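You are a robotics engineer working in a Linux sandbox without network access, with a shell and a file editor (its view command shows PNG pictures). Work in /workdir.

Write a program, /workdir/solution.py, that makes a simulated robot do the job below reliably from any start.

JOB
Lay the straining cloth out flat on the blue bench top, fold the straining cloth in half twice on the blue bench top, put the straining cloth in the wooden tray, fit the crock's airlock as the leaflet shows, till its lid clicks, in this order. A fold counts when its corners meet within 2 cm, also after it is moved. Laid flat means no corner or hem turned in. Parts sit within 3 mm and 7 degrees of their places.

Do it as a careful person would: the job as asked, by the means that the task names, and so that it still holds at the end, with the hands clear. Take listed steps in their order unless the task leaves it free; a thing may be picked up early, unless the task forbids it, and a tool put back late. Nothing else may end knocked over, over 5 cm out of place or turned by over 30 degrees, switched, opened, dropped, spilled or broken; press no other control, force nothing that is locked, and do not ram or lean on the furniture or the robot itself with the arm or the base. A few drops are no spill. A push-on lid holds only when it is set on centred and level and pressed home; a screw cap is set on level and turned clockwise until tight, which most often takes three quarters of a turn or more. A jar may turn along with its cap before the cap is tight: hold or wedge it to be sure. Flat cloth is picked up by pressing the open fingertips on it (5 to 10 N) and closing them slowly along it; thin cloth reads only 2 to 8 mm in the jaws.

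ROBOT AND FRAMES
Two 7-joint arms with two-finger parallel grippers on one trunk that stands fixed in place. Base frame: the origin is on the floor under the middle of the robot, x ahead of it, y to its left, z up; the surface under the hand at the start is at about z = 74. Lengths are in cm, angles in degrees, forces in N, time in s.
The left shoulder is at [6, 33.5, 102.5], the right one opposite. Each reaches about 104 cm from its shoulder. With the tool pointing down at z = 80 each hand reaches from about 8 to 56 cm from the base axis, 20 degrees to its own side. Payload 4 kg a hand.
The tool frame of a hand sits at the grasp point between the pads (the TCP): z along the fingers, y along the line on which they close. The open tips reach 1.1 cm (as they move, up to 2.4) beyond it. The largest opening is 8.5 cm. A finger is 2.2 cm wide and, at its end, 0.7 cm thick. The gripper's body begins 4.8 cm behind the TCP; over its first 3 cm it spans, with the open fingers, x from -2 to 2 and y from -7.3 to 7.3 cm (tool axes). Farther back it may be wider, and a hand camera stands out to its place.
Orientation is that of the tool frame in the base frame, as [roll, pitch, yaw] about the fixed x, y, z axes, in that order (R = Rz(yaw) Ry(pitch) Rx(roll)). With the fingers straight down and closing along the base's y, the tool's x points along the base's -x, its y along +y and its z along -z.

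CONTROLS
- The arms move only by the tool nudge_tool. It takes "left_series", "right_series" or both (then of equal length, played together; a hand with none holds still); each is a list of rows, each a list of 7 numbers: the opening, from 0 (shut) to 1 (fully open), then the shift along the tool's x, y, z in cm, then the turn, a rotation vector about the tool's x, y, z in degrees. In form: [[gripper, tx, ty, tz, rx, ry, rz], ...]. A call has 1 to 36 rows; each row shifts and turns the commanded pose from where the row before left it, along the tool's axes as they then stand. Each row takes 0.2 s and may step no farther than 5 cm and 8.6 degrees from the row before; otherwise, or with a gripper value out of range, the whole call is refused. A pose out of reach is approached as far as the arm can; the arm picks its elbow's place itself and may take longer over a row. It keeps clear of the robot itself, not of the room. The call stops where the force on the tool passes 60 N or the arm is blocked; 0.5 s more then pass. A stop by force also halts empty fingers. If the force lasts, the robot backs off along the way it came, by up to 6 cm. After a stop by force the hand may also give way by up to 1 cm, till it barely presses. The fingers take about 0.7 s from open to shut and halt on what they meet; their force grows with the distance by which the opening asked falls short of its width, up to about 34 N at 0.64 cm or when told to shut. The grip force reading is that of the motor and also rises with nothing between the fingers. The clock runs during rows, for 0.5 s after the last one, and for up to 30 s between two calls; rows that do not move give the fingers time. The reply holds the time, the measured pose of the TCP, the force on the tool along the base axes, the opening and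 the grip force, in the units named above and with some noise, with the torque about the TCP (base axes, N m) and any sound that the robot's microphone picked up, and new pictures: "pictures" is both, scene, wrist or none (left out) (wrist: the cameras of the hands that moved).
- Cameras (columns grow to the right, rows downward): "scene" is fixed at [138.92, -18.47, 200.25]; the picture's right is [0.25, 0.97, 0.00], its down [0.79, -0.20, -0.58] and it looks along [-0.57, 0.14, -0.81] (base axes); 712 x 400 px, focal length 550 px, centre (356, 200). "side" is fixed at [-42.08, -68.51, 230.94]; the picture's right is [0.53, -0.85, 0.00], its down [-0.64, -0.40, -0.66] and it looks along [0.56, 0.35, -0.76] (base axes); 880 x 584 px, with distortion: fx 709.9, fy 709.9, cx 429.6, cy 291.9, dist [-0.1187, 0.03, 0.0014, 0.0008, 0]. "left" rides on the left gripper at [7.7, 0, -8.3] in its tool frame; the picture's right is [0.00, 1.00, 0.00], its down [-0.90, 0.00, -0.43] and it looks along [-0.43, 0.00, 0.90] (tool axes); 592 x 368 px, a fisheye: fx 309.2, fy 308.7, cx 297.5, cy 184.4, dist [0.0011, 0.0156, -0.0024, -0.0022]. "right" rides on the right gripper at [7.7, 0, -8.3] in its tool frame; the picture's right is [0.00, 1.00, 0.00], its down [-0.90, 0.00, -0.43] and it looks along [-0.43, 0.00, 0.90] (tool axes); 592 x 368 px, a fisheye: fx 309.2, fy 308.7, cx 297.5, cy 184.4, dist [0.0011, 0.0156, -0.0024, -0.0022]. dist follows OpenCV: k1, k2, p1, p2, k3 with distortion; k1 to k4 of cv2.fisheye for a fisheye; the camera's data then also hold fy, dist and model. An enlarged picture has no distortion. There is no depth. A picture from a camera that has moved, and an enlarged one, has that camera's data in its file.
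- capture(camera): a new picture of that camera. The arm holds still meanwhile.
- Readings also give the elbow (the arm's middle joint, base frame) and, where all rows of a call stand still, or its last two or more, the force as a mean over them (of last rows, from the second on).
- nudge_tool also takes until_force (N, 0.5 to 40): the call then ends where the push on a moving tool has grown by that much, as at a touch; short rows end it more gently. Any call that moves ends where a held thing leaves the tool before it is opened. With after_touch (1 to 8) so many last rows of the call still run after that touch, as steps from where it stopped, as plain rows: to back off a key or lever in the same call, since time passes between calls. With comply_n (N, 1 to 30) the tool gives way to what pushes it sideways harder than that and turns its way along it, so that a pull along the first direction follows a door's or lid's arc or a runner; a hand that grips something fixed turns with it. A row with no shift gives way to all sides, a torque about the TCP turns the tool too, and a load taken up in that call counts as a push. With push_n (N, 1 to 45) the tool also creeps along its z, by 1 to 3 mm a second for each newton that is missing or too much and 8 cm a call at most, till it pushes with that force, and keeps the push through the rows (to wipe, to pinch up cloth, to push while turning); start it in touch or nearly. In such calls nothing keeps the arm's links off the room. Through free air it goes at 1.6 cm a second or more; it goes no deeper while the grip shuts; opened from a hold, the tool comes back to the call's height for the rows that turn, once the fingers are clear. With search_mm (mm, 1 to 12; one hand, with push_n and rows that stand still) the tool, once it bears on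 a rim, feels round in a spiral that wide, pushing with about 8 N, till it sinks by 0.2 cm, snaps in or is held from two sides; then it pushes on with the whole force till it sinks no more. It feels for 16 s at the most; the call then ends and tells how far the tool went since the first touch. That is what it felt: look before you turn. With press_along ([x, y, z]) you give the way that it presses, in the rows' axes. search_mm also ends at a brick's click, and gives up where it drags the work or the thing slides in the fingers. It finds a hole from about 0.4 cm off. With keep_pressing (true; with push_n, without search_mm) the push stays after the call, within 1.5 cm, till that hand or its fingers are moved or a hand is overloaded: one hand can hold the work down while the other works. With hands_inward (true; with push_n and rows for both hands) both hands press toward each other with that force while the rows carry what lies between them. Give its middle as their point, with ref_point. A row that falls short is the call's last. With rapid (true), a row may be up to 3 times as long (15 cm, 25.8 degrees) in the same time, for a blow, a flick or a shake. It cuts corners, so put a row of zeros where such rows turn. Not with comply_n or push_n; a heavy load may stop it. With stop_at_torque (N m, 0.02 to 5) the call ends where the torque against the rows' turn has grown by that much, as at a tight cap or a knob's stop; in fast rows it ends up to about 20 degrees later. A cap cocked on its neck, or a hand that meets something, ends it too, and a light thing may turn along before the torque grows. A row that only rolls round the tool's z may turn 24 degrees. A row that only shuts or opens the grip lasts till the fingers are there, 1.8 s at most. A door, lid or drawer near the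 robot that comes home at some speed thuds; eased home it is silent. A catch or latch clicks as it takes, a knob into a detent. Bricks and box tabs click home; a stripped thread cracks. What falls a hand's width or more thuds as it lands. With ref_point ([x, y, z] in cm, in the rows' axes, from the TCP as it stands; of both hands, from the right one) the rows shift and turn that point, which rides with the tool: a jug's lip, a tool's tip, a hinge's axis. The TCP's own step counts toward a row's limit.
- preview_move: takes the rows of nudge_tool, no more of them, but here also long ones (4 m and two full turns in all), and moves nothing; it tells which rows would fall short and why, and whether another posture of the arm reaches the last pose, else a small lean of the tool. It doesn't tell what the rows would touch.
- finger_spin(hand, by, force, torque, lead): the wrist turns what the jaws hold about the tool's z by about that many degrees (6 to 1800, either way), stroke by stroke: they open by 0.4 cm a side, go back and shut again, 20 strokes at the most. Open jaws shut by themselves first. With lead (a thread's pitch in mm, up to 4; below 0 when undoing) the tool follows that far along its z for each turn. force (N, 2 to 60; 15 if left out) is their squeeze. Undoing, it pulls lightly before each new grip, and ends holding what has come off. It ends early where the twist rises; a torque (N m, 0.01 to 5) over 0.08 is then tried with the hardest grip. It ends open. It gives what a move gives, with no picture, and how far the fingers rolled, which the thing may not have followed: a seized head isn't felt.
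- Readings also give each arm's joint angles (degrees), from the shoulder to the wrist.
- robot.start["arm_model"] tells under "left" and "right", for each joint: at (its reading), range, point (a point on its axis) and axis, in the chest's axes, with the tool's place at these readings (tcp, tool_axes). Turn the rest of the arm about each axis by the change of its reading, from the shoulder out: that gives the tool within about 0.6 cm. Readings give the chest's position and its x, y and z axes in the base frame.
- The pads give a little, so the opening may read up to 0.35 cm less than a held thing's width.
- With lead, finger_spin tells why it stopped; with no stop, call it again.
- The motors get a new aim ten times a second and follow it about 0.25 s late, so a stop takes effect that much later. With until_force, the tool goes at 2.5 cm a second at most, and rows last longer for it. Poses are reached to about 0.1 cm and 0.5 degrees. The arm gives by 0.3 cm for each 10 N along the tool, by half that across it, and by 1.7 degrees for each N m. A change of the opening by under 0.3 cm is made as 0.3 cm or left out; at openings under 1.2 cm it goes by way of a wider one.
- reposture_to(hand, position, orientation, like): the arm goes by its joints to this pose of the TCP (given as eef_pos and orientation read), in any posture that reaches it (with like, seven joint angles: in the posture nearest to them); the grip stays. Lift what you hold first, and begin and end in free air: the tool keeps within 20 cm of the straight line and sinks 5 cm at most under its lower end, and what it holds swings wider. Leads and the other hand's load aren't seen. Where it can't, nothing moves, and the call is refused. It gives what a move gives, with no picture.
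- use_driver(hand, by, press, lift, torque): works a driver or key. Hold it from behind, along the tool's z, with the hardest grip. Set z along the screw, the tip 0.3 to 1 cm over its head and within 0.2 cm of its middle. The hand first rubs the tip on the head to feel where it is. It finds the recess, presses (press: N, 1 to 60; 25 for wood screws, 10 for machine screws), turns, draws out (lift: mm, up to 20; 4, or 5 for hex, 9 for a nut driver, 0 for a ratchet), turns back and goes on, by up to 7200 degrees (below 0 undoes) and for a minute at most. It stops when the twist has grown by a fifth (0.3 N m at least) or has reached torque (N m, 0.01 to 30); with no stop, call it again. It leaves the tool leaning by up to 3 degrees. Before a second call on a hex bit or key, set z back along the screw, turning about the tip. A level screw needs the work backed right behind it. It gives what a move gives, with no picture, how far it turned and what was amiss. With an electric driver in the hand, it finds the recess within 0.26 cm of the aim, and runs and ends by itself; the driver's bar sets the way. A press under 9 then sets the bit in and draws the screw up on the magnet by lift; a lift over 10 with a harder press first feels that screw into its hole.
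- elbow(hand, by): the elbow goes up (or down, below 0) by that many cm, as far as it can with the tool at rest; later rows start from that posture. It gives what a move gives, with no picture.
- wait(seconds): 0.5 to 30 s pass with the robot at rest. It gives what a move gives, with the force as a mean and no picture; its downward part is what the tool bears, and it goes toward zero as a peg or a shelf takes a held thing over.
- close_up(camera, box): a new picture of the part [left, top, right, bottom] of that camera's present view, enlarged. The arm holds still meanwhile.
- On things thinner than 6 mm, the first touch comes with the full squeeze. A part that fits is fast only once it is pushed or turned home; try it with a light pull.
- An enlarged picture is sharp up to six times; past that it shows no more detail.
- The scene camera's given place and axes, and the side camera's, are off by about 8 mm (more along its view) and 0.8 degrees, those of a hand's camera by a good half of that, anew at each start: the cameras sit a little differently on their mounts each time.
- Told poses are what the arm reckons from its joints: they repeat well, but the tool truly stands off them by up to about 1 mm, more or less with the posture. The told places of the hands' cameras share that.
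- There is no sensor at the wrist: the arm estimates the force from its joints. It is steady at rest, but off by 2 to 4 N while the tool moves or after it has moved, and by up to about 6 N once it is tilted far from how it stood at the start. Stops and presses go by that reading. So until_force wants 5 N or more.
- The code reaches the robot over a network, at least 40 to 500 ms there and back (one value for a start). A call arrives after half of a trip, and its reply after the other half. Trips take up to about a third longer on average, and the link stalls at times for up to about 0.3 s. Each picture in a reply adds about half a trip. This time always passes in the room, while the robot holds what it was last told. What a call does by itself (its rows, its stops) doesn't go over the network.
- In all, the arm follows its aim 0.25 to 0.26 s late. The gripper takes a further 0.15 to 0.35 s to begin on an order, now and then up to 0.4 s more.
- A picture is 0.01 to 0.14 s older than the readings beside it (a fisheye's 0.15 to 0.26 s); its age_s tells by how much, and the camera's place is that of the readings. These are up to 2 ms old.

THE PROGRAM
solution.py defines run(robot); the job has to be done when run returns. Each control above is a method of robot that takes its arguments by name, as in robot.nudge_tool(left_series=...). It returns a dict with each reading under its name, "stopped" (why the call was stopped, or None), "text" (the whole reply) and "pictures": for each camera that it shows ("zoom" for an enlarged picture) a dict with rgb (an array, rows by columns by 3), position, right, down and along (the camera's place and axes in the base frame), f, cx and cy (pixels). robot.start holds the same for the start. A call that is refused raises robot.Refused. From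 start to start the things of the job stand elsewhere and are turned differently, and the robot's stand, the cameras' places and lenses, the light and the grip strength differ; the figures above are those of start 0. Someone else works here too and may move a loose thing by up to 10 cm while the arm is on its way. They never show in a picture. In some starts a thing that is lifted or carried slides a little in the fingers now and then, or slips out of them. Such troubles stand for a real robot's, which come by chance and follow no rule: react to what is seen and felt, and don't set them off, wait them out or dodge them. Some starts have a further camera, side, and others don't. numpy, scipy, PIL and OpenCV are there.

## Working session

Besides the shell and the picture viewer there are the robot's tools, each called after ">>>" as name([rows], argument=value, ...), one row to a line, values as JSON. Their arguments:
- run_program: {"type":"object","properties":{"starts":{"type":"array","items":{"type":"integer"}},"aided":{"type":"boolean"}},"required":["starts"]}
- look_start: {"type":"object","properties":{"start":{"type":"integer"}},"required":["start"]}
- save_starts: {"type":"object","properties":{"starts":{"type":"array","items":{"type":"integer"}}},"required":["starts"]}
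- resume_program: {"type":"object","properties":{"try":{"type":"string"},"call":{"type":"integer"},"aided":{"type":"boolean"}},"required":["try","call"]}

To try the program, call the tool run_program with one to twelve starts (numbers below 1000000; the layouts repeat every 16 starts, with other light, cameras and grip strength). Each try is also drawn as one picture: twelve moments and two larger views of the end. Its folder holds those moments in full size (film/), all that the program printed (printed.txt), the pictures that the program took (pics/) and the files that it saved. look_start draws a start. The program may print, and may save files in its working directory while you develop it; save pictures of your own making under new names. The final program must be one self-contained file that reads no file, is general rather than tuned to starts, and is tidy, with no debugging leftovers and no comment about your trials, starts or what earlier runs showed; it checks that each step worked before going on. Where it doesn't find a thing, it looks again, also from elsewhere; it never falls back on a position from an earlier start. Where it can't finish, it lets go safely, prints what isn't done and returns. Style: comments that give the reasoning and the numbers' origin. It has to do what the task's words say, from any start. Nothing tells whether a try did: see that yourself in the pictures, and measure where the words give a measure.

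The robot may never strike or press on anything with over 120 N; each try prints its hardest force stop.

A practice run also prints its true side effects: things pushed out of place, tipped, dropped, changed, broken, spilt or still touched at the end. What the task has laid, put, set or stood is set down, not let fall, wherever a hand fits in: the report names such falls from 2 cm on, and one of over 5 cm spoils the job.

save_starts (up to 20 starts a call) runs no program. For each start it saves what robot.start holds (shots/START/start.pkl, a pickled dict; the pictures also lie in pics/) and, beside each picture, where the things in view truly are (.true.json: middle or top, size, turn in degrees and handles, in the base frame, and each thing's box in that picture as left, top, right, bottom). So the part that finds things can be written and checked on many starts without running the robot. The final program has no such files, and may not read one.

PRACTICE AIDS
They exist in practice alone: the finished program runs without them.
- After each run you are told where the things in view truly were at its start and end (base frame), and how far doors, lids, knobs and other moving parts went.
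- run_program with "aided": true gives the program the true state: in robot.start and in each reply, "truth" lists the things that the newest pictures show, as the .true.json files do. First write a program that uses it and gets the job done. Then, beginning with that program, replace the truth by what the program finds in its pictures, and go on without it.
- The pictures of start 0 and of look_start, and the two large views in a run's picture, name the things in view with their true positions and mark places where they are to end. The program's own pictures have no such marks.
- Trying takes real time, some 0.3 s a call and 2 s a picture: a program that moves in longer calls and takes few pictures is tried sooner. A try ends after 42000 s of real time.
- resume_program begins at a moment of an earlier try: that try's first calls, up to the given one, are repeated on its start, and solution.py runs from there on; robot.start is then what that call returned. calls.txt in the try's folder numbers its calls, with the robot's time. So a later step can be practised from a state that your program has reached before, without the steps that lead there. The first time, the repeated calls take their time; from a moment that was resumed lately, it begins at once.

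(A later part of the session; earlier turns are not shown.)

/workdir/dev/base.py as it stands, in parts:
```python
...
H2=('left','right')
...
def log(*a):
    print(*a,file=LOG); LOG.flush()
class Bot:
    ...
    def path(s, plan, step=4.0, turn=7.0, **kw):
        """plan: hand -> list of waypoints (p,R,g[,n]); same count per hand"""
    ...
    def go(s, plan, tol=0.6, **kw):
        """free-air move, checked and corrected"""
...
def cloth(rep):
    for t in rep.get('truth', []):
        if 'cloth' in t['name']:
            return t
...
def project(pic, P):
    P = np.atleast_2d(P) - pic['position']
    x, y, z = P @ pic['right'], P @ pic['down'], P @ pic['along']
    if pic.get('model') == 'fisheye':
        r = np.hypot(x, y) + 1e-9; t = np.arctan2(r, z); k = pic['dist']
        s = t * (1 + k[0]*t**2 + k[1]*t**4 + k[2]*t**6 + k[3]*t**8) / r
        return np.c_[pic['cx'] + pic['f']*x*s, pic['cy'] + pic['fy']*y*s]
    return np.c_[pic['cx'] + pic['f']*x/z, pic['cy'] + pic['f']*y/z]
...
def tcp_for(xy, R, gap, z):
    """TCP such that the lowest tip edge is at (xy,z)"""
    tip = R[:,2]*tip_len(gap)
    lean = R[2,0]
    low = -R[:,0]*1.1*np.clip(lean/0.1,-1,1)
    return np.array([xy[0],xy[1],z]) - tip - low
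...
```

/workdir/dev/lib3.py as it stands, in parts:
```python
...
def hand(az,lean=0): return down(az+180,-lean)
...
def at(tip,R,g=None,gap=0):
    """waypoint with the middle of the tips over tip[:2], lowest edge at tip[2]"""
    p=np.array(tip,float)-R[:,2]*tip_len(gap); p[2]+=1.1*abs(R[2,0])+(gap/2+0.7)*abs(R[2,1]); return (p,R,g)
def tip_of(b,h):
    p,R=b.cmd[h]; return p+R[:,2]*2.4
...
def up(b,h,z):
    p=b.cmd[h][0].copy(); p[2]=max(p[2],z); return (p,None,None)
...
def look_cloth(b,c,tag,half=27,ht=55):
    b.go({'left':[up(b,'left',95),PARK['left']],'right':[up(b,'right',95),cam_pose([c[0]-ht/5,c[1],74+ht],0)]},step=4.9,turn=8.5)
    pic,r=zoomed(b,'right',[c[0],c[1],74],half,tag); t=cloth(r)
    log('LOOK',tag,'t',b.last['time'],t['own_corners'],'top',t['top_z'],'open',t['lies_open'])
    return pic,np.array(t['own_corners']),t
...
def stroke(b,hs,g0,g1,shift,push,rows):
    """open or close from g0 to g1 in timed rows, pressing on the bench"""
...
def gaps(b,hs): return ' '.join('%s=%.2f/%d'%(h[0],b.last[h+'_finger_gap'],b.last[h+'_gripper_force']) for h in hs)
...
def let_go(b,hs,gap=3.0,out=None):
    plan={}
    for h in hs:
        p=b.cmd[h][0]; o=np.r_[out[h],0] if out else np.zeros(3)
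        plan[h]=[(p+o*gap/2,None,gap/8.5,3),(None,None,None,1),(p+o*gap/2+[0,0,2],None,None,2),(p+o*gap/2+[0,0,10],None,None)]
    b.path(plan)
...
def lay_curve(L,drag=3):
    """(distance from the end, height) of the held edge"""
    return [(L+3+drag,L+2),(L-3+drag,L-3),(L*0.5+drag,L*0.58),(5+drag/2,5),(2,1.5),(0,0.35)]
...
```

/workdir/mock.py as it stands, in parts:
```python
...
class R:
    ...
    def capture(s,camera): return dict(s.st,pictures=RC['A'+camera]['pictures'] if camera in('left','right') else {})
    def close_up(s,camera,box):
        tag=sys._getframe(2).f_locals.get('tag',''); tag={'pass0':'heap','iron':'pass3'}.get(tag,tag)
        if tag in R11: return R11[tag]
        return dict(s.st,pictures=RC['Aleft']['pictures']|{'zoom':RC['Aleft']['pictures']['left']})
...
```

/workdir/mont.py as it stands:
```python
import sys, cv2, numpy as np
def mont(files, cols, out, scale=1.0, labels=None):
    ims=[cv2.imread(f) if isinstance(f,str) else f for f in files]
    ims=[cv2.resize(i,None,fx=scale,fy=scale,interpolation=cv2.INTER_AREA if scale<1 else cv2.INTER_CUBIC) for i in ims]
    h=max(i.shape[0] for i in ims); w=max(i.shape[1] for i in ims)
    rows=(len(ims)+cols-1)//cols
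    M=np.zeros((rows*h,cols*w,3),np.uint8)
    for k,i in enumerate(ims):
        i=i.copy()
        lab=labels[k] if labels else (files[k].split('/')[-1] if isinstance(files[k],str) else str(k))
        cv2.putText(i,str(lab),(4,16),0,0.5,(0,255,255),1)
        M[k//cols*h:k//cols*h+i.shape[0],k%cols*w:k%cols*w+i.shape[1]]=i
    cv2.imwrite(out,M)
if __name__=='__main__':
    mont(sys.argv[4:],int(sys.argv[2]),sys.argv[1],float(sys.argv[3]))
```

View /workdir/v/a.png

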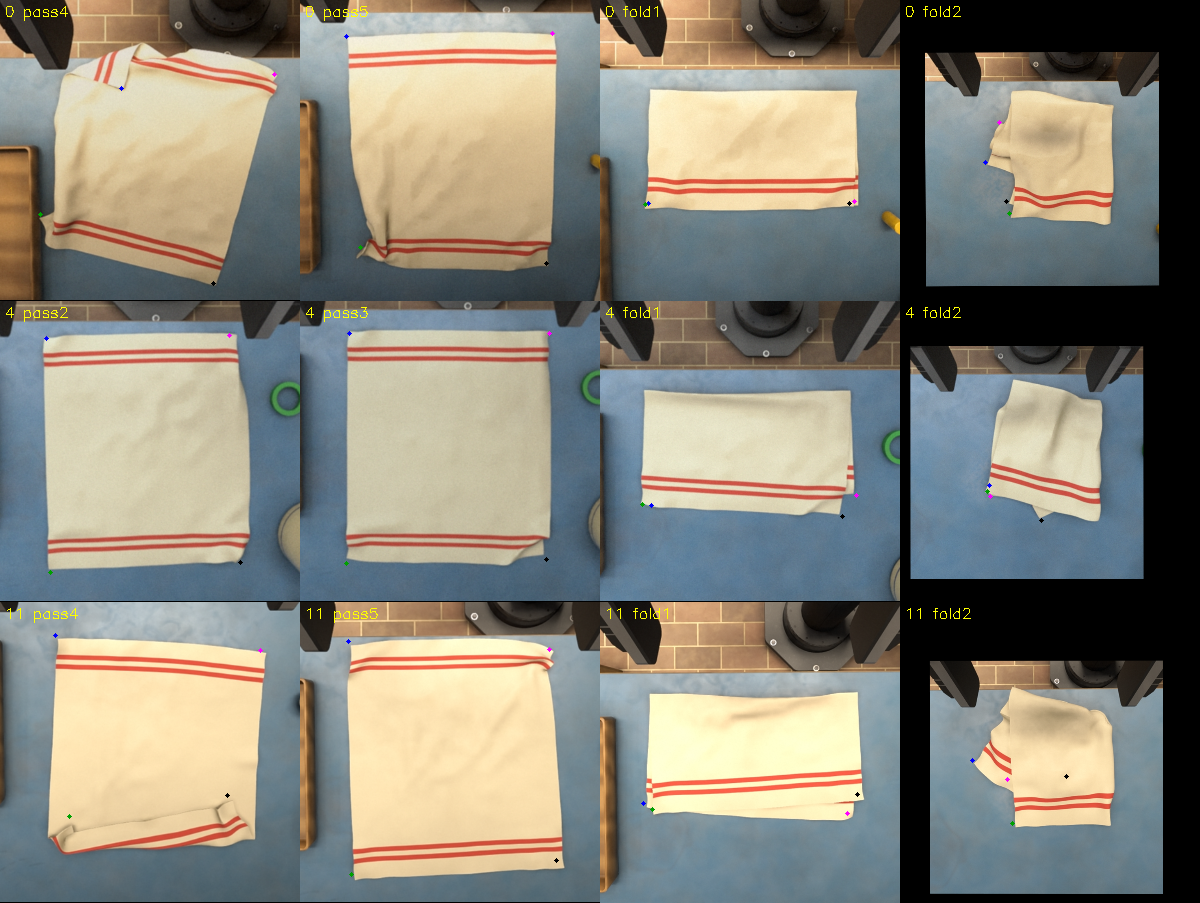

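```bash
cd /workdir; grep -H -E "^edge|LOOK over" runs/011_*/log.txt | cut -c1-220; python3 - <<'E'
import pickle,numpy as np
d=pickle.load(open('shots/0/start.pkl','rb'))
print(d.keys())
import json
print(json.dumps(d['arm_model']['left'],default=lambda o:np.asarray(o).tolist()))
print(json.dumps(d['arm_model']['right'],default=lambda o:np.asarray(o).tolist()))
E
```

```text
runs/011_start0/log.txt:edge 38.0 yc -17.4 tray left -21.552544209027914 need -37.599999999999994
runs/011_start0/log.txt:LOOK over t 59.3 [[33.2, 5.9, 0.1], [33.6, -14.8, 3.7], [40.0, -34.7, 0.2], [39.9, -7.8, 0.1]] top 4.5 open 0.25
runs/011_start1/log.txt:edge 33.0 yc -11.299999999999999 tray left -21.77476904866805 need -31.5
runs/011_start10/log.txt:edge 38.0 yc -3 tray left -21.676191640301585 need -23.2
runs/011_start10/log.txt:LOOK over t 60.2 [[49.8, 11.0, 74.1], [55.6, -15.9, 74.2], [37.9, -16.3, 60.4], [37.2, 13.4, 58.0]] top 77.4 open 0.47
runs/011_start11/log.txt:edge 33.0 yc -25.5 tray left -27.28819956405387 need -45.7
runs/011_start11/log.txt:LOOK over t 132.5 [[51.7, -9.1, 74.1], [56.5, -40.5, 76.3], [30.7, -41.8, 61.3], [31.0, -9.6, 62.9]] top 77.4 open 0.59
runs/011_start14/log.txt:edge 43.0 yc -17.049999999999997 tray left -32.26084493583163 need -37.25
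runs/011_start14/log.txt:LOOK over t 69.8 [[64.6, 0.0, 74.6], [57.6, -33.2, 74.2], [39.6, -29.0, 56.3], [43.5, -1.5, 57.9]] top 76.1 open 0.52
runs/011_start2/log.txt:edge 38.0 yc -13.649999999999999 tray left -25.842540176973152 need -33.849999999999994
runs/011_start2/log.txt:LOOK over t 66.1 [[58.1, 2.5, 74.7], [52.6, -24.3, 74.1], [40.7, -24.3, 61.8], [37.0, 2.6, 56.2]] top 76.0 open 0.47
runs/011_start2/log.txt:LOOK over t 112.3 [[39.3, -4.2, 62.8], [36.9, -30.6, 57.5], [48.8, -21.8, 74.1], [61.8, -8.0, 74.5]] top 76.7 open 0.41
runs/011_start3/log.txt:edge 38.0 yc -12.35 tray left -21.276191640301587 need -32.55
runs/011_start3/log.txt:LOOK over t 118.8 [[63.9, 7.5, 74.3], [68.0, -26.5, 74.3], [35.7, -29.6, 66.3], [34.8, 2.9, 63.5]] top 74.6 open 0.78
runs/011_start4/log.txt:edge 38.0 yc -8.75 tray left -18.491172925946678 need -28.95
runs/011_start4/log.txt:LOOK over t 74.4 [[21.0, 17.7, 0.1], [20.6, -9.0, 4.7], [33.1, -4.0, 0.4], [22.9, -12.7, 2.3]] top 9.0 open 0.27
runs/011_start5/log.txt:edge 38.0 yc -10.999999999999998 tray left -17.088199564053873 need -31.199999999999996
runs/011_start5/log.txt:LOOK over t 129.4 [[60.2, -19.0, 74.6], [50.6, -21.7, 74.1], [46.3, -18.7, 74.5], [35.5, -0.6, 68.8]] top 77.0 open 0.31
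runs/011_start6/log.txt:edge 33.0 yc -8.05 tray left -15.662820158414988 need -28.25
runs/011_start6/log.txt:LOOK over t 53.5 [[18.2, 2.3, 4.7], [28.5, -21.8, 2.8], [35.7, -30.7, 0.1], [32.3, -11.7, 0.1]] top 6.4 open 0.38
runs/011_start7/log.txt:edge 43.0 yc -3 tray left -13.442540176973154 need -23.2
runs/011_start7/log.txt:LOOK over t 123.7 [[69.6, 13.9, 75.0], [68.8, -18.8, 76.0], [40.3, -19.1, 63.0], [40.4, 13.9, 63.2]] top 76.0 open 0.73
runs/011_start8/log.txt:edge 38.0 yc -19.25 tray left -29.68900760595364 need -39.45
runs/011_start8/log.txt:LOOK over t 55.9 [[59.7, -2.2, 74.5], [55.2, -31.3, 74.2], [39.4, -33.0, 67.4], [34.9, -3.6, 57.8]] top 77.1 open 0.55
runs/011_start8/log.txt:LOOK over t 98.7 [[35.1, -6.2, 65.4], [35.2, -24.8, 66.7], [59.8, -40.8, 74.1], [67.1, -10.8, 74.1]] top 76.7 open 0.62
dict_keys(['stopped', 'text', 'time', 'left_eef_pos', 'left_orientation', 'left_contact_force', 'left_ft_torque', 'left_finger_gap', 'left_gripper_force', 'left_joint angles', 'left_elbow', 'right_eef_pos', 'right_orientation', 'right_contact_force', 'right_ft_torque', 'right_finger_gap', 'right_gripper_force', 'right_joint angles', 'right_elbow', 'chest position', 'chest axes', 'pictures', 'arm_model'])
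{"at": [-0.02, 14.2, -30.51, 82.79, 7.19, 85.05, 149.56], "range": [[-175.0, 175.0], [-126.0, 126.0], [-175.0, 175.0], [2.0, 145.0], [-175.0, 175.0], [-117.0, 117.0], [-175.0, 175.0]], "point": [[6.0, 33.0, -12.84], [6.0, 33.54, 0.0], [11.16, 34.18, 20.4], [16.01, 33.63, 40.87], [33.61, 22.59, 39.12], [42.71, 17.24, 38.19], [42.68, 17.24, 21.44]], "axis": [[0.0, 0.0, -1.0], [-0.0003, 1.0, 0.0], [0.2453, 0.0001, 0.9695], [0.4919, 0.8617, -0.1245], [0.8596, -0.5034, -0.0879], [0.5054, 0.8629, 0.0002], [-0.0013, 0.001, -1.0]], "slides": [false, false, false, false, false, false, false], "tcp": [42.66, 17.25, 7.24], "tool_axes": [[-1.0, -0.0016, 0.0013], [-0.0015, 1.0, 0.001], [-0.0013, 0.001, -1.0]]}
{"at": [-21.17, 18.13, -58.0, 86.79, 15.41, 83.51, 142.74], "range": [[-175.0, 175.0], [-126.0, 126.0], [-175.0, 175.0], [2.0, 145.0], [-175.0, 175.0], [-117.0, 117.0], [-175.0, 175.0]], "point": [[6.0, -33.0, -12.84], [5.81, -33.5, 0.0], [11.68, -36.46, 19.99], [17.43, -38.32, 40.16], [33.55, -25.28, 38.0], [41.92, -18.89, 36.82], [41.93, -18.86, 20.08]], "axis": [[0.0, 0.0, 1.0], [0.3611, 0.9325, 0.0], [-0.2901, 0.1123, -0.9504], [-0.5603, 0.7852, 0.2639], [-0.7909, -0.6018, 0.1113], [-0.6055, 0.7958, -0.0001], [-0.0014, -0.0009, 1.0]], "slides": [false, false, false, false, false, false, false], "tcp": [41.95, -18.85, 5.87], "tool_axes": [[-1.0, -0.0001, -0.0014], [-0.0001, 1.0, 0.0009], [0.0014, 0.0009, -1.0]]}
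```

View /workdir/runs/012_start11/film/10_305s.png

```text
The path /workdir/runs/012_start11/film/10_305s.png does not exist. Please provide a valid path.
```

```bash
cd /workdir; ls runs/012_start11/film runs/012_start4/film runs/012_start14/film
```

```text
runs/012_start11/film:
00_0s.png
01_18s.png
02_38s.png
03_58s.png
04_76s.png
05_98s.png
06_118s.png
07_147s.png
08_188s.png
09_225s.png
10_271s.png
11_315s.png

runs/012_start14/film:
00_0s.png
01_10s.png
02_25s.png
03_37s.png
04_56s.png
05_68s.png
06_84s.png
07_96s.png
08_109s.png
09_124s.png
10_150s.png
11_158s.png

runs/012_start4/film:
00_0s.png
01_18s.png
02_42s.png
03_62s.png
04_83s.png
05_103s.png
06_125s.png
07_152s.png
08_182s.png
09_207s.png
10_245s.png
11_281s.png
```

```bash
cd /workdir; python3 mont.py v/a.png 2 0.75 runs/012_start11/film/07_147s.png runs/012_start11/film/10_271s.png runs/012_start4/film/03_62s.png runs/012_start4/film/08_182s.png; python3 -c "
import cv2; print(cv2.imread('/workdir/v/a.png').shape)"; tail -n 30 runs/011_start3/log.txt | cut -c1-250
```

```text
(600, 960, 3)
slid r t 127.0 [74.41, -25.45, 76.79] [-180, -15, 0] F [-3.1, 0.1, 4.8] gap 0.0 18.6 
OFF 0 {'left': [0.32, 0.26], 'right': [0.49, 0.28]} None False
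LOOK pass3 t 134.3 [[79.7, 3.7, 74.3], [78.4, -29.8, 74.2], [38.7, -27.6, 74.1], [42.0, 5.4, 76.2]] top 76.2 open 1.0
PINCH mid1 0 l style 1 gap0 4.8 lean 0 -> 0.24 17.5 dt 10.8 F [1.9, 0.7, 6.7]
PINCH mid1 0 r style 1 gap0 4.8 lean 0 -> 0.49 2.4 dt 10.8 F [-0.9, -0.5, 7.7]
hang1 l t 154.7 [66.37, 3.08, 97.69] [-172, -4, -90] F [0.5, 0.6, -0.1] gap 0.24 17.7 
hang1 r t 154.7 [66.69, -27.6, 97.53] [180, 0, 90] F [-1.7, -0.1, -1.6] gap 0.24 23.1 
 hanging [[68.4, 4.7, 77.7], [66.1, -28.9, 76.7], [65.2, -29.1, 76.8], [65.8, 4.7, 78.1]] top 96.9 open 0.08
 held [[59.3, 4.6, 75.3], [59.7, -29.7, 74.4], [59.2, -29.6, 74.1], [59.4, 4.9, 74.2]] top 76.0 open 0.49
OFF 0 {'right': [0.31, 0.32]} None False
LOOK fold1 t 167.4 [[59.4, 4.6, 75.2], [59.7, -29.7, 74.4], [59.2, -29.6, 74.1], [59.4, 4.9, 74.1]] top 75.3 open 0.5
FOLD1 [ 0.  -0.3  1.1] [ 0.5 -0.1  0.3]
top 0 [np.float64(149.60000000000002), np.float64(148.2)] near was 3
PINCH mid2 0 l style 1 gap0 4.8 lean 12 -> 0.56 22.9 dt 15.4 F [1.3, 1.8, 6.2]
PINCH mid2 0 r style 1 gap0 4.8 lean 0 -> 0.66 6.5 dt 15.4 F [0.6, 1.5, 6.1]
hang2 l t 194.6 [42.73, -22.64, 95.59] [180, 12, -180] F [1.7, 0.1, 0.0] gap 0.53 22.2 
hang2 r t 194.6 [57.8, -22.65, 95.43] [180, 0, 0] F [-1.3, 0.6, -2.3] gap 0.66 5.8 
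 hanging [[58.7, -21.7, 77.6], [59.7, -24.9, 77.4], [59.3, -23.9, 77.0], [59.1, -23.6, 77.4]] top 94.8 open 0.06
laid2 l t 198.8 [42.66, -0.42, 77.08] [-180, 12, -180] F [3.4, -1.2, 1.7] gap 0.56 23.1 
laid2 r t 198.8 [57.78, -0.49, 76.98] [180, 0, 0] F [-1.7, -2.1, 5.4] gap 0.73 6.8 
 held [[59.4, -14.7, 74.1], [59.9, -16.5, 75.0], [59.6, -16.4, 74.6], [59.5, -15.7, 74.1]] top 76.3 open 0.24
OFF 0 {'left': [0.34, 0.25]} None False
LOOK fold2 t 209.6 [[59.4, -14.7, 74.1], [59.9, -16.5, 74.9], [59.6, -16.4, 74.6], [59.5, -15.7, 74.1]] top 75.8 open 0.26
FOLD2 1.9 [[-0.2, 1.1], [0.3, -0.7], [0.0, -0.6], [-0.1, 0.1]] [[40.4, 0.8, 75.7], [40.1, -16.4, 75.1], [59.9, -16.5, 74.9], [60.1, 0.4, 75.7]]
PINCH carry0 0 r style 1 gap0 4.8 lean 0 -> 0.84 13.5 dt 5.6 F [1.5, -1.8, 7.0]
carry r t 225.5 [48.15, -47.01, 99.85] [-180, 0, 90] F [-1.5, 0.2, -0.9] gap 0.53 5.4 
 hanging [[52.3, -41.8, 77.2], [51.4, -54.5, 95.7], [50.9, -54.4, 95.0], [48.6, -39.8, 77.8]] top 99.1 open 0.14
 held [[51.8, -40.0, 74.5], [73.7, -54.1, 74.6], [73.5, -54.0, 74.5], [49.4, -40.1, 76.6]] top 80.1 open 0.3
LOOK tray t 237.1 [[51.8, -40.0, 74.5], [74.6, -54.7, 74.6], [74.2, -54.6, 74.5], [49.4, -40.1, 76.6]] top 80.0 open 0.31
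TRAY 29.1 [[-10.7, 7.4], [12.1, -7.4], [11.7, -7.2], [-13.1, 7.2]] [[45.0, -39.0, 74.1], [56.8, -55.5, 74.6], [74.6, -54.7, 74.6], [52.9, -34.3, 77.7]] 80.0
```

View /workdir/v/a.png

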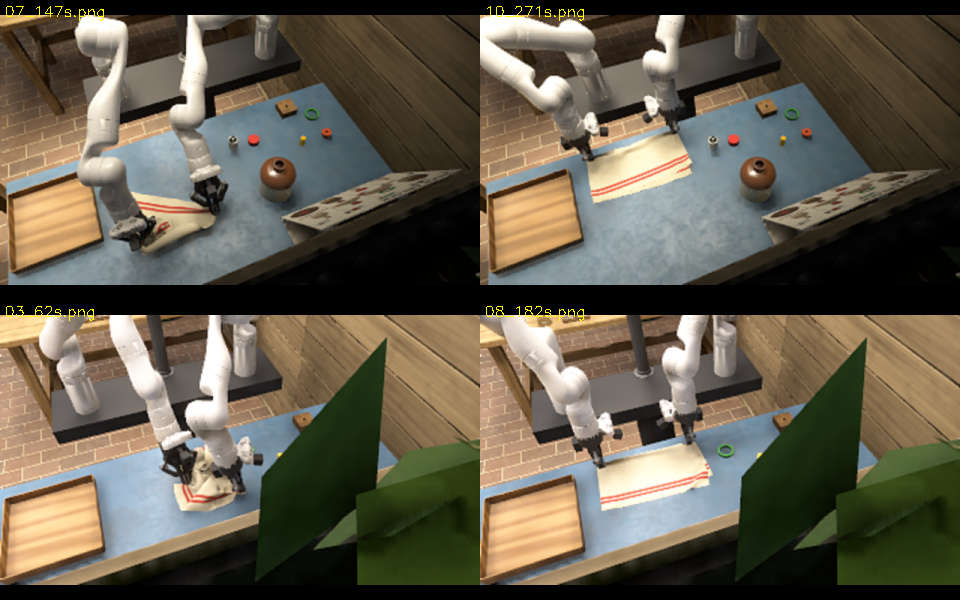

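View /workdir/start0/pics/000_side.png

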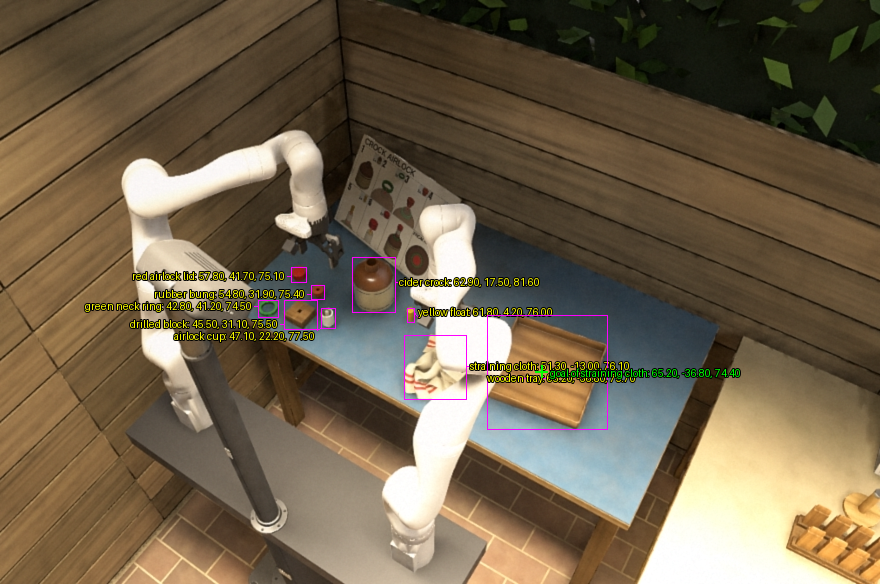

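```bash
cd /workdir; cat > kin.py <<'E'
import pickle,numpy as np,math
from scipy.spatial.transform import Rotation as Rot
D=pickle.load(open('/workdir/shots/0/start.pkl','rb'))
def fk(h,q):
    m=D['arm_model'][h]; R=np.eye(3); t=np.array(D['chest position'],float); P=[];A=[]
    for a,p,dq in zip(m['axis'],m['point'],np.array(q)-m['at']):
        a=np.array(a);p=np.array(p); P.append(R@p+t); A.append(R@a)
        Q=Rot.from_rotvec(a*math.radians(dq)).as_matrix(); t=t+R@(p-Q@p); R=R@Q
    return R@m['tcp']+t,R@np.array(m['tool_axes']).T,np.array(P),np.array(A)
def ik(h,q,p,R,n=25):
    q=np.array(q,float)
    for i in range(n):
        p0,R0,P,A=fk(h,q); e=np.r_[p-p0,20*Rot.from_matrix(R@R0.T).as_rotvec()]
        J=np.r_[np.cross(A,p0-P).T,20*A.T]; Ji=J.T@np.linalg.inv(J@J.T+0.5*np.eye(6))
        g=np.r_[np.cross(A[:3],P[3]-P[:3])[:,2],0,0,0,0]*0.004
        dq=Ji@e+(np.eye(7)-Ji@J)@g; q=q+np.degrees(dq)*min(1,0.3/np.abs(dq).max())
    return q,np.linalg.norm(e)
def side(h,alpha,theta,roll):
    """fingers point alpha from +x toward the other hand, theta below level; roll 0: camera far side, 90: on top, 180: near side"""
    s=1 if h=='right' else -1; a=math.radians(alpha*s); t=math.radians(theta)
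    z=np.array([math.cos(a)*math.cos(t),math.sin(a)*math.cos(t),-math.sin(t)]); far=s*np.array([math.sin(a),-math.cos(a),0]); top=np.array([math.cos(a)*math.sin(t),math.sin(a)*math.sin(t),math.cos(t)])
    x=far*math.cos(math.radians(roll))+top*math.sin(math.radians(roll)); return np.c_[x,np.cross(z,x),z]
if __name__=='__main__':
    np.set_printoptions(precision=0,suppress=True,linewidth=200)
    import json
    c=json.load(open('start0/pics/000_side.json'))
    import cv2
    def ray(u,v,z):
        n=cv2.undistortPoints(np.array([[[u,v]]],float),np.array([[709.9,0,429.6],[0,709.9,291.9],[0,0,1]]),np.array([-0.1187,0.03,0.0014,0.0008,0]))[0,0]
        d=np.array(c['right'])*n[0]+np.array(c['down'])*n[1]+np.array(c['along']); o=np.array(c['position']); return o+d*(z-o[2])/d[2]
    for uv in ((268,515),(128,428),(487,541),(190,392),(410,555)): print(uv,ray(*uv,74))
    for h in ('left','right'):
      sg=1 if h=='left' else -1
      for edge in (33,43):
        for y0 in (-10,-20):
          for al,th in ((70,15),(70,30),(55,30)):
            for r0,r1 in ((180,0),(0,-180)):
                q=[0,20,0,90,0,70,0]; q,e=ik(h,q,np.array([45,sg*25,100.]),side(h,90,90,0),60)
                p=np.array([edge-2,y0+sg*9,75.])
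                for k in np.linspace(0,1,8): q,e=ik(h,q,np.array([45,sg*25,100.])*(1-k)+p*k,side(h,90+(al-90)*k,90+(th-90)*k,r0*k),8)
                q1,e1=ik(h,q,p,side(h,al,th,r0),30); P=fk(h,q1)[2]; q=q1
                for k in np.linspace(0,1,10): q,e=ik(h,q,p+[25*k,0,15*math.sin(math.pi*k)],side(h,al+(90-al)*k,th+(50-th)*k,r0+(r1-r0)*k),8)
                print(h[0],edge,y0,al,th,r0,q1,'wrist',P[5],'elbow',P[3],'->',q)
E
python3 kin.py
```

```text
(268, 515) [-5. -1. 74.]
(128, 428) [-7. 45. 74.]
(487, 541) [ 17. -47.  74.]
(190, 392) [10. 39. 74.]
(410, 555) [  5. -34.  74.]
l 33 -10 70 15 180 [  12.   94.   -8.  143.   53. -103.  141.] wrist [21. 27. 83.] elbow [ 47.  25. 100.] -> [  18.   57.    4.   91.  110.  -45. -138.]
l 33 -10 70 15 0 [  19.   93.   -2.  143. -128.  110.  135.] wrist [21. 27. 83.] elbow [ 46.  20. 100.] -> [  19.   57.    5.   91.  -71.   45. -138.]
l 33 -10 70 30 180 [ 24.  77.  -5. 150.  34. -94. 124.] wrist [22. 24. 90.] elbow [ 44.  17. 112.] -> [  17.   57.    3.   91.  111.  -44. -139.]
l 33 -10 70 30 0 [  28.   77.   -1.  150. -145.   97.  120.] wrist [22. 24. 90.] elbow [ 42.  14. 112.] -> [  18.   57.    3.   91.  -70.   44. -138.]
l 33 -10 55 30 180 [  47.   83.   -4.  154.    5. -116.  100.] wrist [16. 21. 90.] elbow [ 35.   3. 107.] -> [  15.   57.   -1.   91.  113.  -42. -140.]
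l 33 -10 55 30 0 [  49.   83.   -2.  154. -176.  117.   97.] wrist [16. 21. 90.] elbow [ 34.   2. 108.] -> [  16.   57.   -0.   91.  -67.   42. -139.]
l 33 -20 70 15 180 [  41.   84.   -6.  136.   27. -108.  113.] wrist [21. 17. 83.] elbow [ 38.   6. 107.] -> [  27.   60.    3.   83.  111.  -41. -150.]
l 33 -20 70 15 0 [  44.   84.   -3.  136. -155.  110.  109.] wrist [21. 17. 83.] elbow [ 36.   4. 107.] -> [  27.   60.    3.   83.  -70.   41. -149.]
l 33 -20 70 30 180 [ 46.  68.  -4. 139.  17. -84. 104.] wrist [22. 14. 90.] elbow [ 33.   5. 118.] -> [  2.  70. -46.  82.  13.  22. -27.]
l 33 -20 70 30 0 [ 41.  69. -10. 139.  16. -83. -71.] wrist [22. 14. 90.] elbow [ 36.   8. 118.] -> [   3.   69.  -44.   82.    7.   22. -203.]
l 33 -20 55 30 180 [ 64.  68.  -3. 140. -10. -89.  88.] wrist [16. 11. 90.] elbow [ 24.  -2. 118.] -> [  3.  69. -44.  82.   6.  22. -22.]
l 33 -20 55 30 0 [ 60.  69.  -7. 140. -10. -89. -88.] wrist [16. 11. 90.] elbow [ 26.  -1. 118.] -> [   4.   69.  -42.   82.    2.   22. -199.]
l 43 -10 70 15 180 [ -1.  82. -15. 130.  55. -77. 126.] wrist [31. 27. 83.] elbow [ 48.  34. 109.] -> [  18.   66.   10.   67.  117.  -56. -154.]
l 43 -10 70 15 0 [  11.   80.   -2.  131. -126.   90.  117.] wrist [31. 27. 83.] elbow [ 47.  25. 110.] -> [  18.   66.   11.   67.  -63.   57. -153.]
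l 43 -10 70 30 180 [  9.  67. -11. 135.  42. -66. 115.] wrist [32. 24. 90.] elbow [ 44.  27. 119.] -> [  17.   66.    9.   67.  118.  -56. -154.]
l 43 -10 70 30 0 [  17.   66.   -2.  135. -136.   72.  108.] wrist [32. 24. 90.] elbow [ 43.  22. 120.] -> [  18.   66.   10.   67.  -62.   56. -153.]
l 43 -10 55 30 180 [ 27.  70.  -5. 142.  20. -87. 107.] wrist [26. 21. 90.] elbow [ 41.  15. 117.] -> [  16.   66.    6.   67.  121.  -54. -155.]
l 43 -10 55 30 0 [  31.   69.   -1.  142. -160.   89.  103.] wrist [26. 21. 90.] elbow [ 40.  13. 117.] -> [  16.   66.    7.   67.  -60.   55. -155.]
l 43 -20 70 15 180 [ 26.  77.  -8. 125.  38. -87. 110.] wrist [31. 17. 83.] elbow [ 43.  16. 112.] -> [  26.   69.   11.   57.  118.  -54. -165.]
l 43 -20 70 15 0 [  31.   77.   -2.  125. -143.   91.  105.] wrist [31. 17. 83.] elbow [ 41.  13. 112.] -> [  26.   69.   11.   57.  -63.   54. -165.]
l 43 -20 70 30 180 [ 30.  64.  -8. 127.  30. -65. 103.] wrist [32. 14. 90.] elbow [ 39.  15. 121.] -> [  26.   69.    9.   57.  119.  -54. -165.]
l 43 -20 70 30 0 [ 20.  66. -20. 126.  27. -59. -65.] wrist [32. 14. 90.] elbow [ 42.  20. 119.] -> [  11.   73.  -28.   56.  -17.   41. -185.]
l 43 -20 55 30 180 [ 45.  64.  -3. 131.   6. -75.  95.] wrist [26. 11. 90.] elbow [ 33.   6. 121.] -> [  9.  74. -33.  56. -10.  41.  -9.]
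l 43 -20 55 30 0 [ 40.  65. -10. 131.   5. -74. -78.] wrist [26. 11. 90.] elbow [ 36.   9. 120.] -> [  10.   73.  -30.   56.  -15.   41. -186.]
r 33 -10 70 15 180 [-47.  85.  -3. 138. -83.  59. 314.] wrist [ 21. -47.  83.] elbow [ 34. -64. 106.] -> [ -0.  56.  11.  95. -63.  57.  56.]
r 33 -10 70 15 0 [-44.  85.   0. 138. -83.  63. 135.] wrist [ 21. -47.  83.] elbow [ 36. -62. 106.] -> [   0.   56.   11.   95.  -63.   58. -124.]
r 33 -10 70 30 180 [-71.  90. -42. 147.  14. -15. 202.] wrist [ 22. -44.  90.] elbow [ 19. -73. 103.] -> [ -7.  56.   1.  95. -56.  51.  51.]
r 33 -10 70 30 0 [ -36.   74.   -0.  148. -101.   58.  140.] wrist [ 22. -44.  90.] elbow [ 39. -57. 114.] -> [  -1.   56.   10.   95.  -62.   57. -125.]
r 33 -10 55 30 180 [-51.  93. -12. 158.  52. -63. 174.] wrist [ 16. -41.  90.] elbow [ 32. -66. 100.] -> [  -6.   56.    2.   95.  123.  -52. -128.]
r 33 -10 55 30 0 [ -39.   92.    1.  158. -116.   78.  164.] wrist [ 16. -41.  90.] elbow [ 39. -60. 101.] -> [  -3.   56.    6.   95.  -59.   54. -126.]
r 33 -20 70 15 180 [-65.  78.  -7. 127. -55.  55. 286.] wrist [ 21. -57.  83.] elbow [ 23. -70. 111.] -> [-10.  58.  13.  90. -57.  65.  59.]
r 33 -20 70 15 0 [-58.  77.   1. 127. -60.  62. 112.] wrist [ 21. -57.  83.] elbow [ 27. -68. 112.] -> [  -9.   58.   14.   90.  -57.   65. -121.]
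r 33 -20 70 30 180 [-70.  70. -20. 136. -60.  30. 281.] wrist [ 22. -54.  90.] elbow [ 19. -70. 117.] -> [-11.  58.  12.  90. -55.  64.  58.]
r 33 -20 70 30 0 [-53.  66.   0. 136. -71.  50. 115.] wrist [ 22. -54.  90.] elbow [ 29. -64. 120.] -> [ -10.   58.   13.   90.  -56.   64. -121.]
r 33 -20 55 30 180 [-64.  73.  -2. 146. -91.  48. 317.] wrist [ 16. -51.  90.] elbow [ 23. -69. 115.] -> [-11.  58.  11.  90. -55.  63.  58.]
r 33 -20 55 30 0 [-61.  73.   1. 146. -91.  52. 137.] wrist [ 16. -51.  90.] elbow [ 25. -68. 115.] -> [ -11.   58.   11.   90.  -55.   63. -122.]
r 43 -10 70 15 180 [-53.  83. -26. 126. -78.  41. 290.] wrist [ 31. -47.  83.] elbow [ 31. -66. 108.] -> [  0.  64.  12.  71. -58.  66.  40.]
r 43 -10 70 15 0 [-31.  77.  -1. 126. -87.  71. 114.] wrist [ 31. -47.  83.] elbow [ 41. -55. 112.] -> [   1.   65.   13.   71.  -59.   67. -139.]
r 43 -10 70 30 180 [-64.  88. -53. 132.  -4.  -4. 207.] wrist [ 32. -44.  90.] elbow [ 24. -71. 105.] -> [ -2.  64.   7.  71. -53.  64.  39.]
r 43 -10 70 30 0 [-25.  65.  -2. 134. -97.  58. 112.] wrist [ 32. -44.  90.] elbow [ 40. -50. 120.] -> [   0.   64.   13.   71.  -58.   66. -139.]
r 43 -10 55 30 180 [-42.  76. -23. 144.  51. -51. 144.] wrist [ 26. -41.  90.] elbow [ 36. -61. 113.] -> [  -2.   64.    8.   70.  126.  -64. -141.]
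r 43 -10 55 30 0 [ -23.   72.   -1.  145. -118.   73.  128.] wrist [ 26. -41.  90.] elbow [ 43. -49. 116.] -> [  -1.   64.   10.   71.  -56.   65. -140.]
r 43 -20 70 15 180 [-52.  75.  -9. 116. -64.  62. 276.] wrist [ 31. -57.  83.] elbow [ 31. -65. 113.] -> [ -8.  66.  14.  66. -54.  74.  44.]
r 43 -20 70 15 0 [-45.  74.  -1. 117. -68.  70. 100.] wrist [ 31. -57.  83.] elbow [ 34. -62. 114.] -> [  -8.   67.   15.   66.  -55.   74. -136.]
r 43 -20 70 30 180 [-59.  68. -25. 124. -60.  35. 266.] wrist [ 32. -54.  90.] elbow [ 26. -67. 119.] -> [ -9.  66.  13.  66. -53.  73.  44.]
r 43 -20 70 30 0 [-41.  63.  -1. 125. -74.  56.  98.] wrist [ 32. -54.  90.] elbow [ 34. -58. 122.] -> [  -8.   66.   14.   66.  -54.   73. -136.]
r 43 -20 55 30 180 [-83.  88. -52. 135. -14.  -4. 220.] wrist [ 26. -51.  90.] elbow [ 11. -75. 104.] -> [-11.  66.   8.  65. -49.  71.  42.]
r 43 -20 55 30 0 [-43.  66.  -1. 136. -95.  59. 116.] wrist [ 26. -51.  90.] elbow [ 34. -60. 120.] -> [  -9.   66.   13.   66.  -53.   73. -137.]
```

```bash
cd /workdir; sed -n '40,200p' runs/011_start3/calls.txt | cut -c1-140; ls runs/011_start3/pics | tail -20
```

```text
40 105.1 s nudge_tool
41 105.2 s capture
42 111.0 s nudge_tool
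43 113.8 s nudge_tool
44 117.2 s nudge_tool
45 118.8 s nudge_tool
46 118.9 s close_up
47 122.0 s nudge_tool
48 127.0 s nudge_tool
49 128.6 s nudge_tool
50 132.7 s nudge_tool
51 134.3 s nudge_tool
52 134.4 s close_up
53 137.5 s nudge_tool
54 139.2 s nudge_tool
55 140.2 s nudge_tool
56 151.0 s nudge_tool
57 154.7 s nudge_tool
58 154.8 s capture
59 159.3 s nudge_tool
60 159.4 s capture
61 163.0 s nudge_tool
62 166.4 s nudge_tool
63 167.4 s nudge_tool
64 167.5 s close_up
65 172.6 s nudge_tool
66 174.2 s nudge_tool
67 175.3 s nudge_tool
68 190.7 s nudge_tool
69 194.6 s nudge_tool
70 194.7 s capture
71 198.8 s nudge_tool
72 198.9 s capture
73 202.7 s nudge_tool
74 205.5 s nudge_tool
75 206.3 s nudge_tool
76 209.6 s nudge_tool
77 209.7 s close_up
78 213.2 s nudge_tool
79 214.2 s nudge_tool
80 219.8 s nudge_tool
81 225.5 s nudge_tool
82 225.6 s capture
83 230.6 s nudge_tool
84 230.8 s capture
85 233.9 s nudge_tool
86 237.1 s nudge_tool
87 237.3 s close_up
072_zoom.json
072_zoom.png
079_side.json
079_side.png
082_side.json
082_side.png
086_zoom.json
086_zoom.png
094_side.json
094_side.png
096_side.json
096_side.png
102_zoom.json
102_zoom.png
109_side.json
109_side.png
111_side.json
111_side.png
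114_zoom.json
114_zoom.png
```

View /workdir/shots/3/pics/000_scene.png

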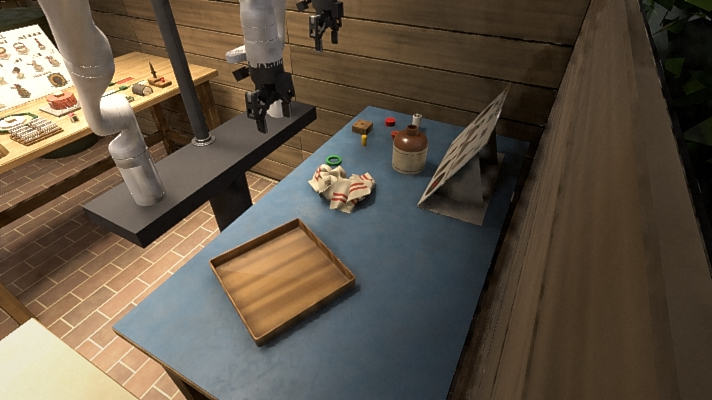

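```bash
cd /workdir; cat > dev/x0.py <<'E'
SC={}
def peek(b,P,half,tag):
    if not SC: SC.update(b.r.capture(camera='scene')['pictures']['scene'])
    u,v=project(SC,P)[0]; s=half/np.linalg.norm(np.array(P)-SC['position'])*SC['f']
    r=b.r.close_up(camera='scene',box=[int(u-s),int(v-s*0.75),int(u+s),int(v+s*0.75)]); t=cloth(r)
    cv2.imwrite('k%03d_%s.png'%(b.last['time'],tag),r['pictures']['zoom']['rgb'][:,:,::-1])
    if t: log('  ',tag,t['own_corners'],t['top_z'],gaps(b,H2)); return np.array(t['own_corners'])
def firm(b,hs):
    for n in range(3):
        weak=[h for h in hs if b.last[h+'_gripper_force']<18]
        if not weak: break
        b.path({h:[(None,None,max(0.33,b.last[h+'_finger_gap']+0.08)/8.5,3),(None,None,0,3)] for h in weak}); log('   firm',gaps(b,hs))
def edge_pinch(b,h,P,inw,az,bite,out,thick,push=8,look=True):
    gap=bite+out; g=gap/8.5; xy=P+inw*(bite-out)/2; R=Rot.from_rotvec(np.cross([0,0,1],np.r_[inw,0])*-thick/(gap+0.7)*-1).as_matrix()@hand(az,0)
    s=np.sign(R[:2,1]@inw)
    if R[2,1]*s<0: R=Rot.from_rotvec(np.cross([0,0,1],np.r_[inw,0])*-thick/(gap+0.7)).as_matrix()@hand(az,0)
    b.go({h:[up(b,h,88),(tcp_for(xy,R,gap,88),R,g),(tcp_for(xy,R,gap,76.5),R,g)]},step=4.9,turn=8.5)
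    b.path({h:[(tcp_for(xy,R,gap,74.3+thick),R,g)]},step=1.1)
    stroke(b,[h],gap,0,{h:inw*gap/2},push,int(gap*2)); log('EDGE',gaps(b,[h]),b.last[h+'_eef_pos'],b.last[h+'_contact_force'],b.last['time'])
    if look: peek(b,np.r_[P,76],9,'shut')
    b.path({h:[(b.cmd[h][0]+[0,0,0.3],None,None)]}); firm(b,[h])
E
cat > dev/x1.py <<'E'
def run(robot):
    b=Bot(robot); C=np.array(cloth(robot.start)['own_corners']); ym=C[:,1].mean(); X=np.array([1.,0])
    edge_pinch(b,'right',np.array([59.5,ym]),-X,90,3.6,0.8,0.2)
    tr=tip_of(b,'right'); Rr=Rot.from_euler('y',12,degrees=True).as_matrix()@hand(90,0)
    b.go({'right':[at(np.r_[tr[:2],80],hand(90,0))]},step=2); peek(b,np.r_[tr[:2],78],12,'lift')
    b.go({'right':[at(np.r_[tr[:2],74.3],Rr)]},step=2)
    edge_pinch(b,'left',np.array([40.3,ym]),X,-90,3.2,1.2,0.2)
    t0={h:tip_of(b,h) for h in H2}; RR={'right':Rr,'left':Rot.from_euler('y',-15,degrees=True).as_matrix()@hand(-90,15)}; cur=lay_curve(17.2,2)
    def S(h,y,z): return at(np.r_[t0[h][:2]+[0,y],74+z],RR[h])
    b.go({h:[(b.cmd[h][0]+[0,0,3],None,None),S(h,0,9),S(h,-2,cur[0][1]),S(h,12-cur[0][0],cur[0][1]),(None,None,None,2)] for h in H2},step=2.5,tol=0.8); peek(b,[50,ym-10,84],22,'hang')
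    b.path({h:[S(h,12-s,z+0.2) for s,z in cur[1:]] for h in H2},step=2); peek(b,[50,ym+3,76],18,'held')
    let_go(b,H2,3.0,{'left':-X,'right':X})
    pic,C,t=look_cloth(b,[52,ym+3],'fold2',16,32)
E
cat dev/base.py dev/lib2.py dev/cal.py dev/sheet.py dev/lib3.py dev/x0.py dev/x1.py > solution.py
```

```text
(no output)
```

>>> resume_program(try="011_start3", call=64, aided=true)

```text
start 3: the program ran to its end; ended at 213 s after 23 calls; force stops 0; side effects: none; picture: runs/013_start3/film.png
truly, at the start (base frame, cm): straining cloth middle [57.8, -1.9, 76.2], its own corners [[50.2, 4.1, 74.1], [47.2, -5.3, 76.2], [59.1, -11.5, 74.1], [57.9, 4.8, 76.3]], 23% lying open; blue bench top top [72.0, -4.9, 74.0], turned -90.0 degrees; wooden tray top [62.3, -39.1, 74.4], turned -114.0 degrees; cider crock middle [71.4, 21.3, 81.6], turned -75.0 degrees; green neck ring middle [47.1, 11.1, 74.5], turned 108.0 degrees; rubber bung middle [60.1, 36.0, 75.4], turned -54.0 degrees; airlock cup middle [64.5, 46.6, 77.5], turned 21.0 degrees; yellow float middle [51.4, 26.3, 76.0], turned -74.0 degrees; red airlock lid middle [53.3, 46.1, 75.1], turned -59.0 degrees; wooden tray middle [62.3, -39.1, 75.7], turned -114.0 degrees; drilled block middle [45.5, 36.1, 75.5], turned -90.0 degrees
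truly, at the end (base frame, cm): straining cloth middle [51.1, -6.2, 74.9], its own corners [[60.6, -9.0, 74.1], [61.4, -14.5, 74.3], [61.0, -11.7, 74.1], [53.5, -16.8, 75.8]], 28% lying open; blue bench top top [72.0, -4.9, 74.0], turned -90.0 degrees; wooden tray top [62.4, -47.0, 74.4], turned -90.0 degrees; cider crock middle [71.4, 21.3, 81.6], turned -75.0 degrees; green neck ring middle [47.1, 11.1, 74.5], turned 108.0 degrees; rubber bung middle [60.1, 36.0, 75.4], turned -54.0 degrees; airlock cup middle [64.5, 46.6, 77.5], turned 21.0 degrees; yellow float middle [51.4, 26.3, 76.0], turned -74.0 degrees; red airlock lid middle [53.3, 46.1, 75.1], turned -59.0 degrees; drilled block middle [45.5, 36.1, 75.5], turned -90.0 degrees
```

```bash
cd /workdir; cut -c1-260 runs/013_start3/log.txt; ls runs/013_start3; python3 mont.py v/a.png 3 0.6 runs/013_start3/k*.png $(ls runs/013_start3/pics/*zoom.png | tail -1); python3 -c "
import cv2; print(cv2.imread('/workdir/v/a.png').shape)"
```

```text
EDGE r=0.73/7 [56.31, -12.41, 76.66] [1.9, -0.9, 8.0] 175.8
   shut [[59.7, 3.6, 75.5], [61.8, -26.5, 74.4], [61.5, -26.4, 74.1], [60.0, 3.8, 74.2]] 76.5 l=1.96/0 r=0.73/7
   firm r=0.45/5
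   firm r=0.35/22
   lift [[60.7, 2.4, 75.0], [62.7, -24.5, 74.7], [62.5, -24.5, 74.3], [60.3, 3.2, 74.1]] 81.8 l=1.96/0 r=0.32/22
EDGE l=0.21/23 [43.42, -12.64, 76.5] [-1.5, 0.1, 7.8] 197.2
   shut [[60.3, 2.6, 75.3], [62.7, -24.7, 74.4], [62.4, -24.8, 74.1], [60.1, 3.4, 74.1]] 77.0 l=0.21/23 r=0.32/23
   hang [[58.7, -21.0, 80.1], [60.2, -23.6, 82.8], [59.9, -23.3, 81.5], [52.9, -25.4, 75.1]] 95.2 l=0.21/22 r=0.32/22
   held [[59.7, -8.7, 74.1], [61.0, -14.1, 74.3], [60.3, -11.4, 74.1], [53.2, -17.0, 75.9]] 77.6 l=0.21/22 r=0.32/22
LOOK fold2 t 212.4 [[60.6, -9.0, 74.1], [61.4, -14.5, 74.3], [61.0, -11.7, 74.1], [53.5, -16.8, 75.8]] top 77.7 open 0.28
calls.txt
film
film.png
k175_shut.png
k187_lift.png
k197_shut.png
k202_hang.png
k206_held.png
log.txt
pics
printed.txt
rec.pkl
solution.py
(710, 1281, 3)
```

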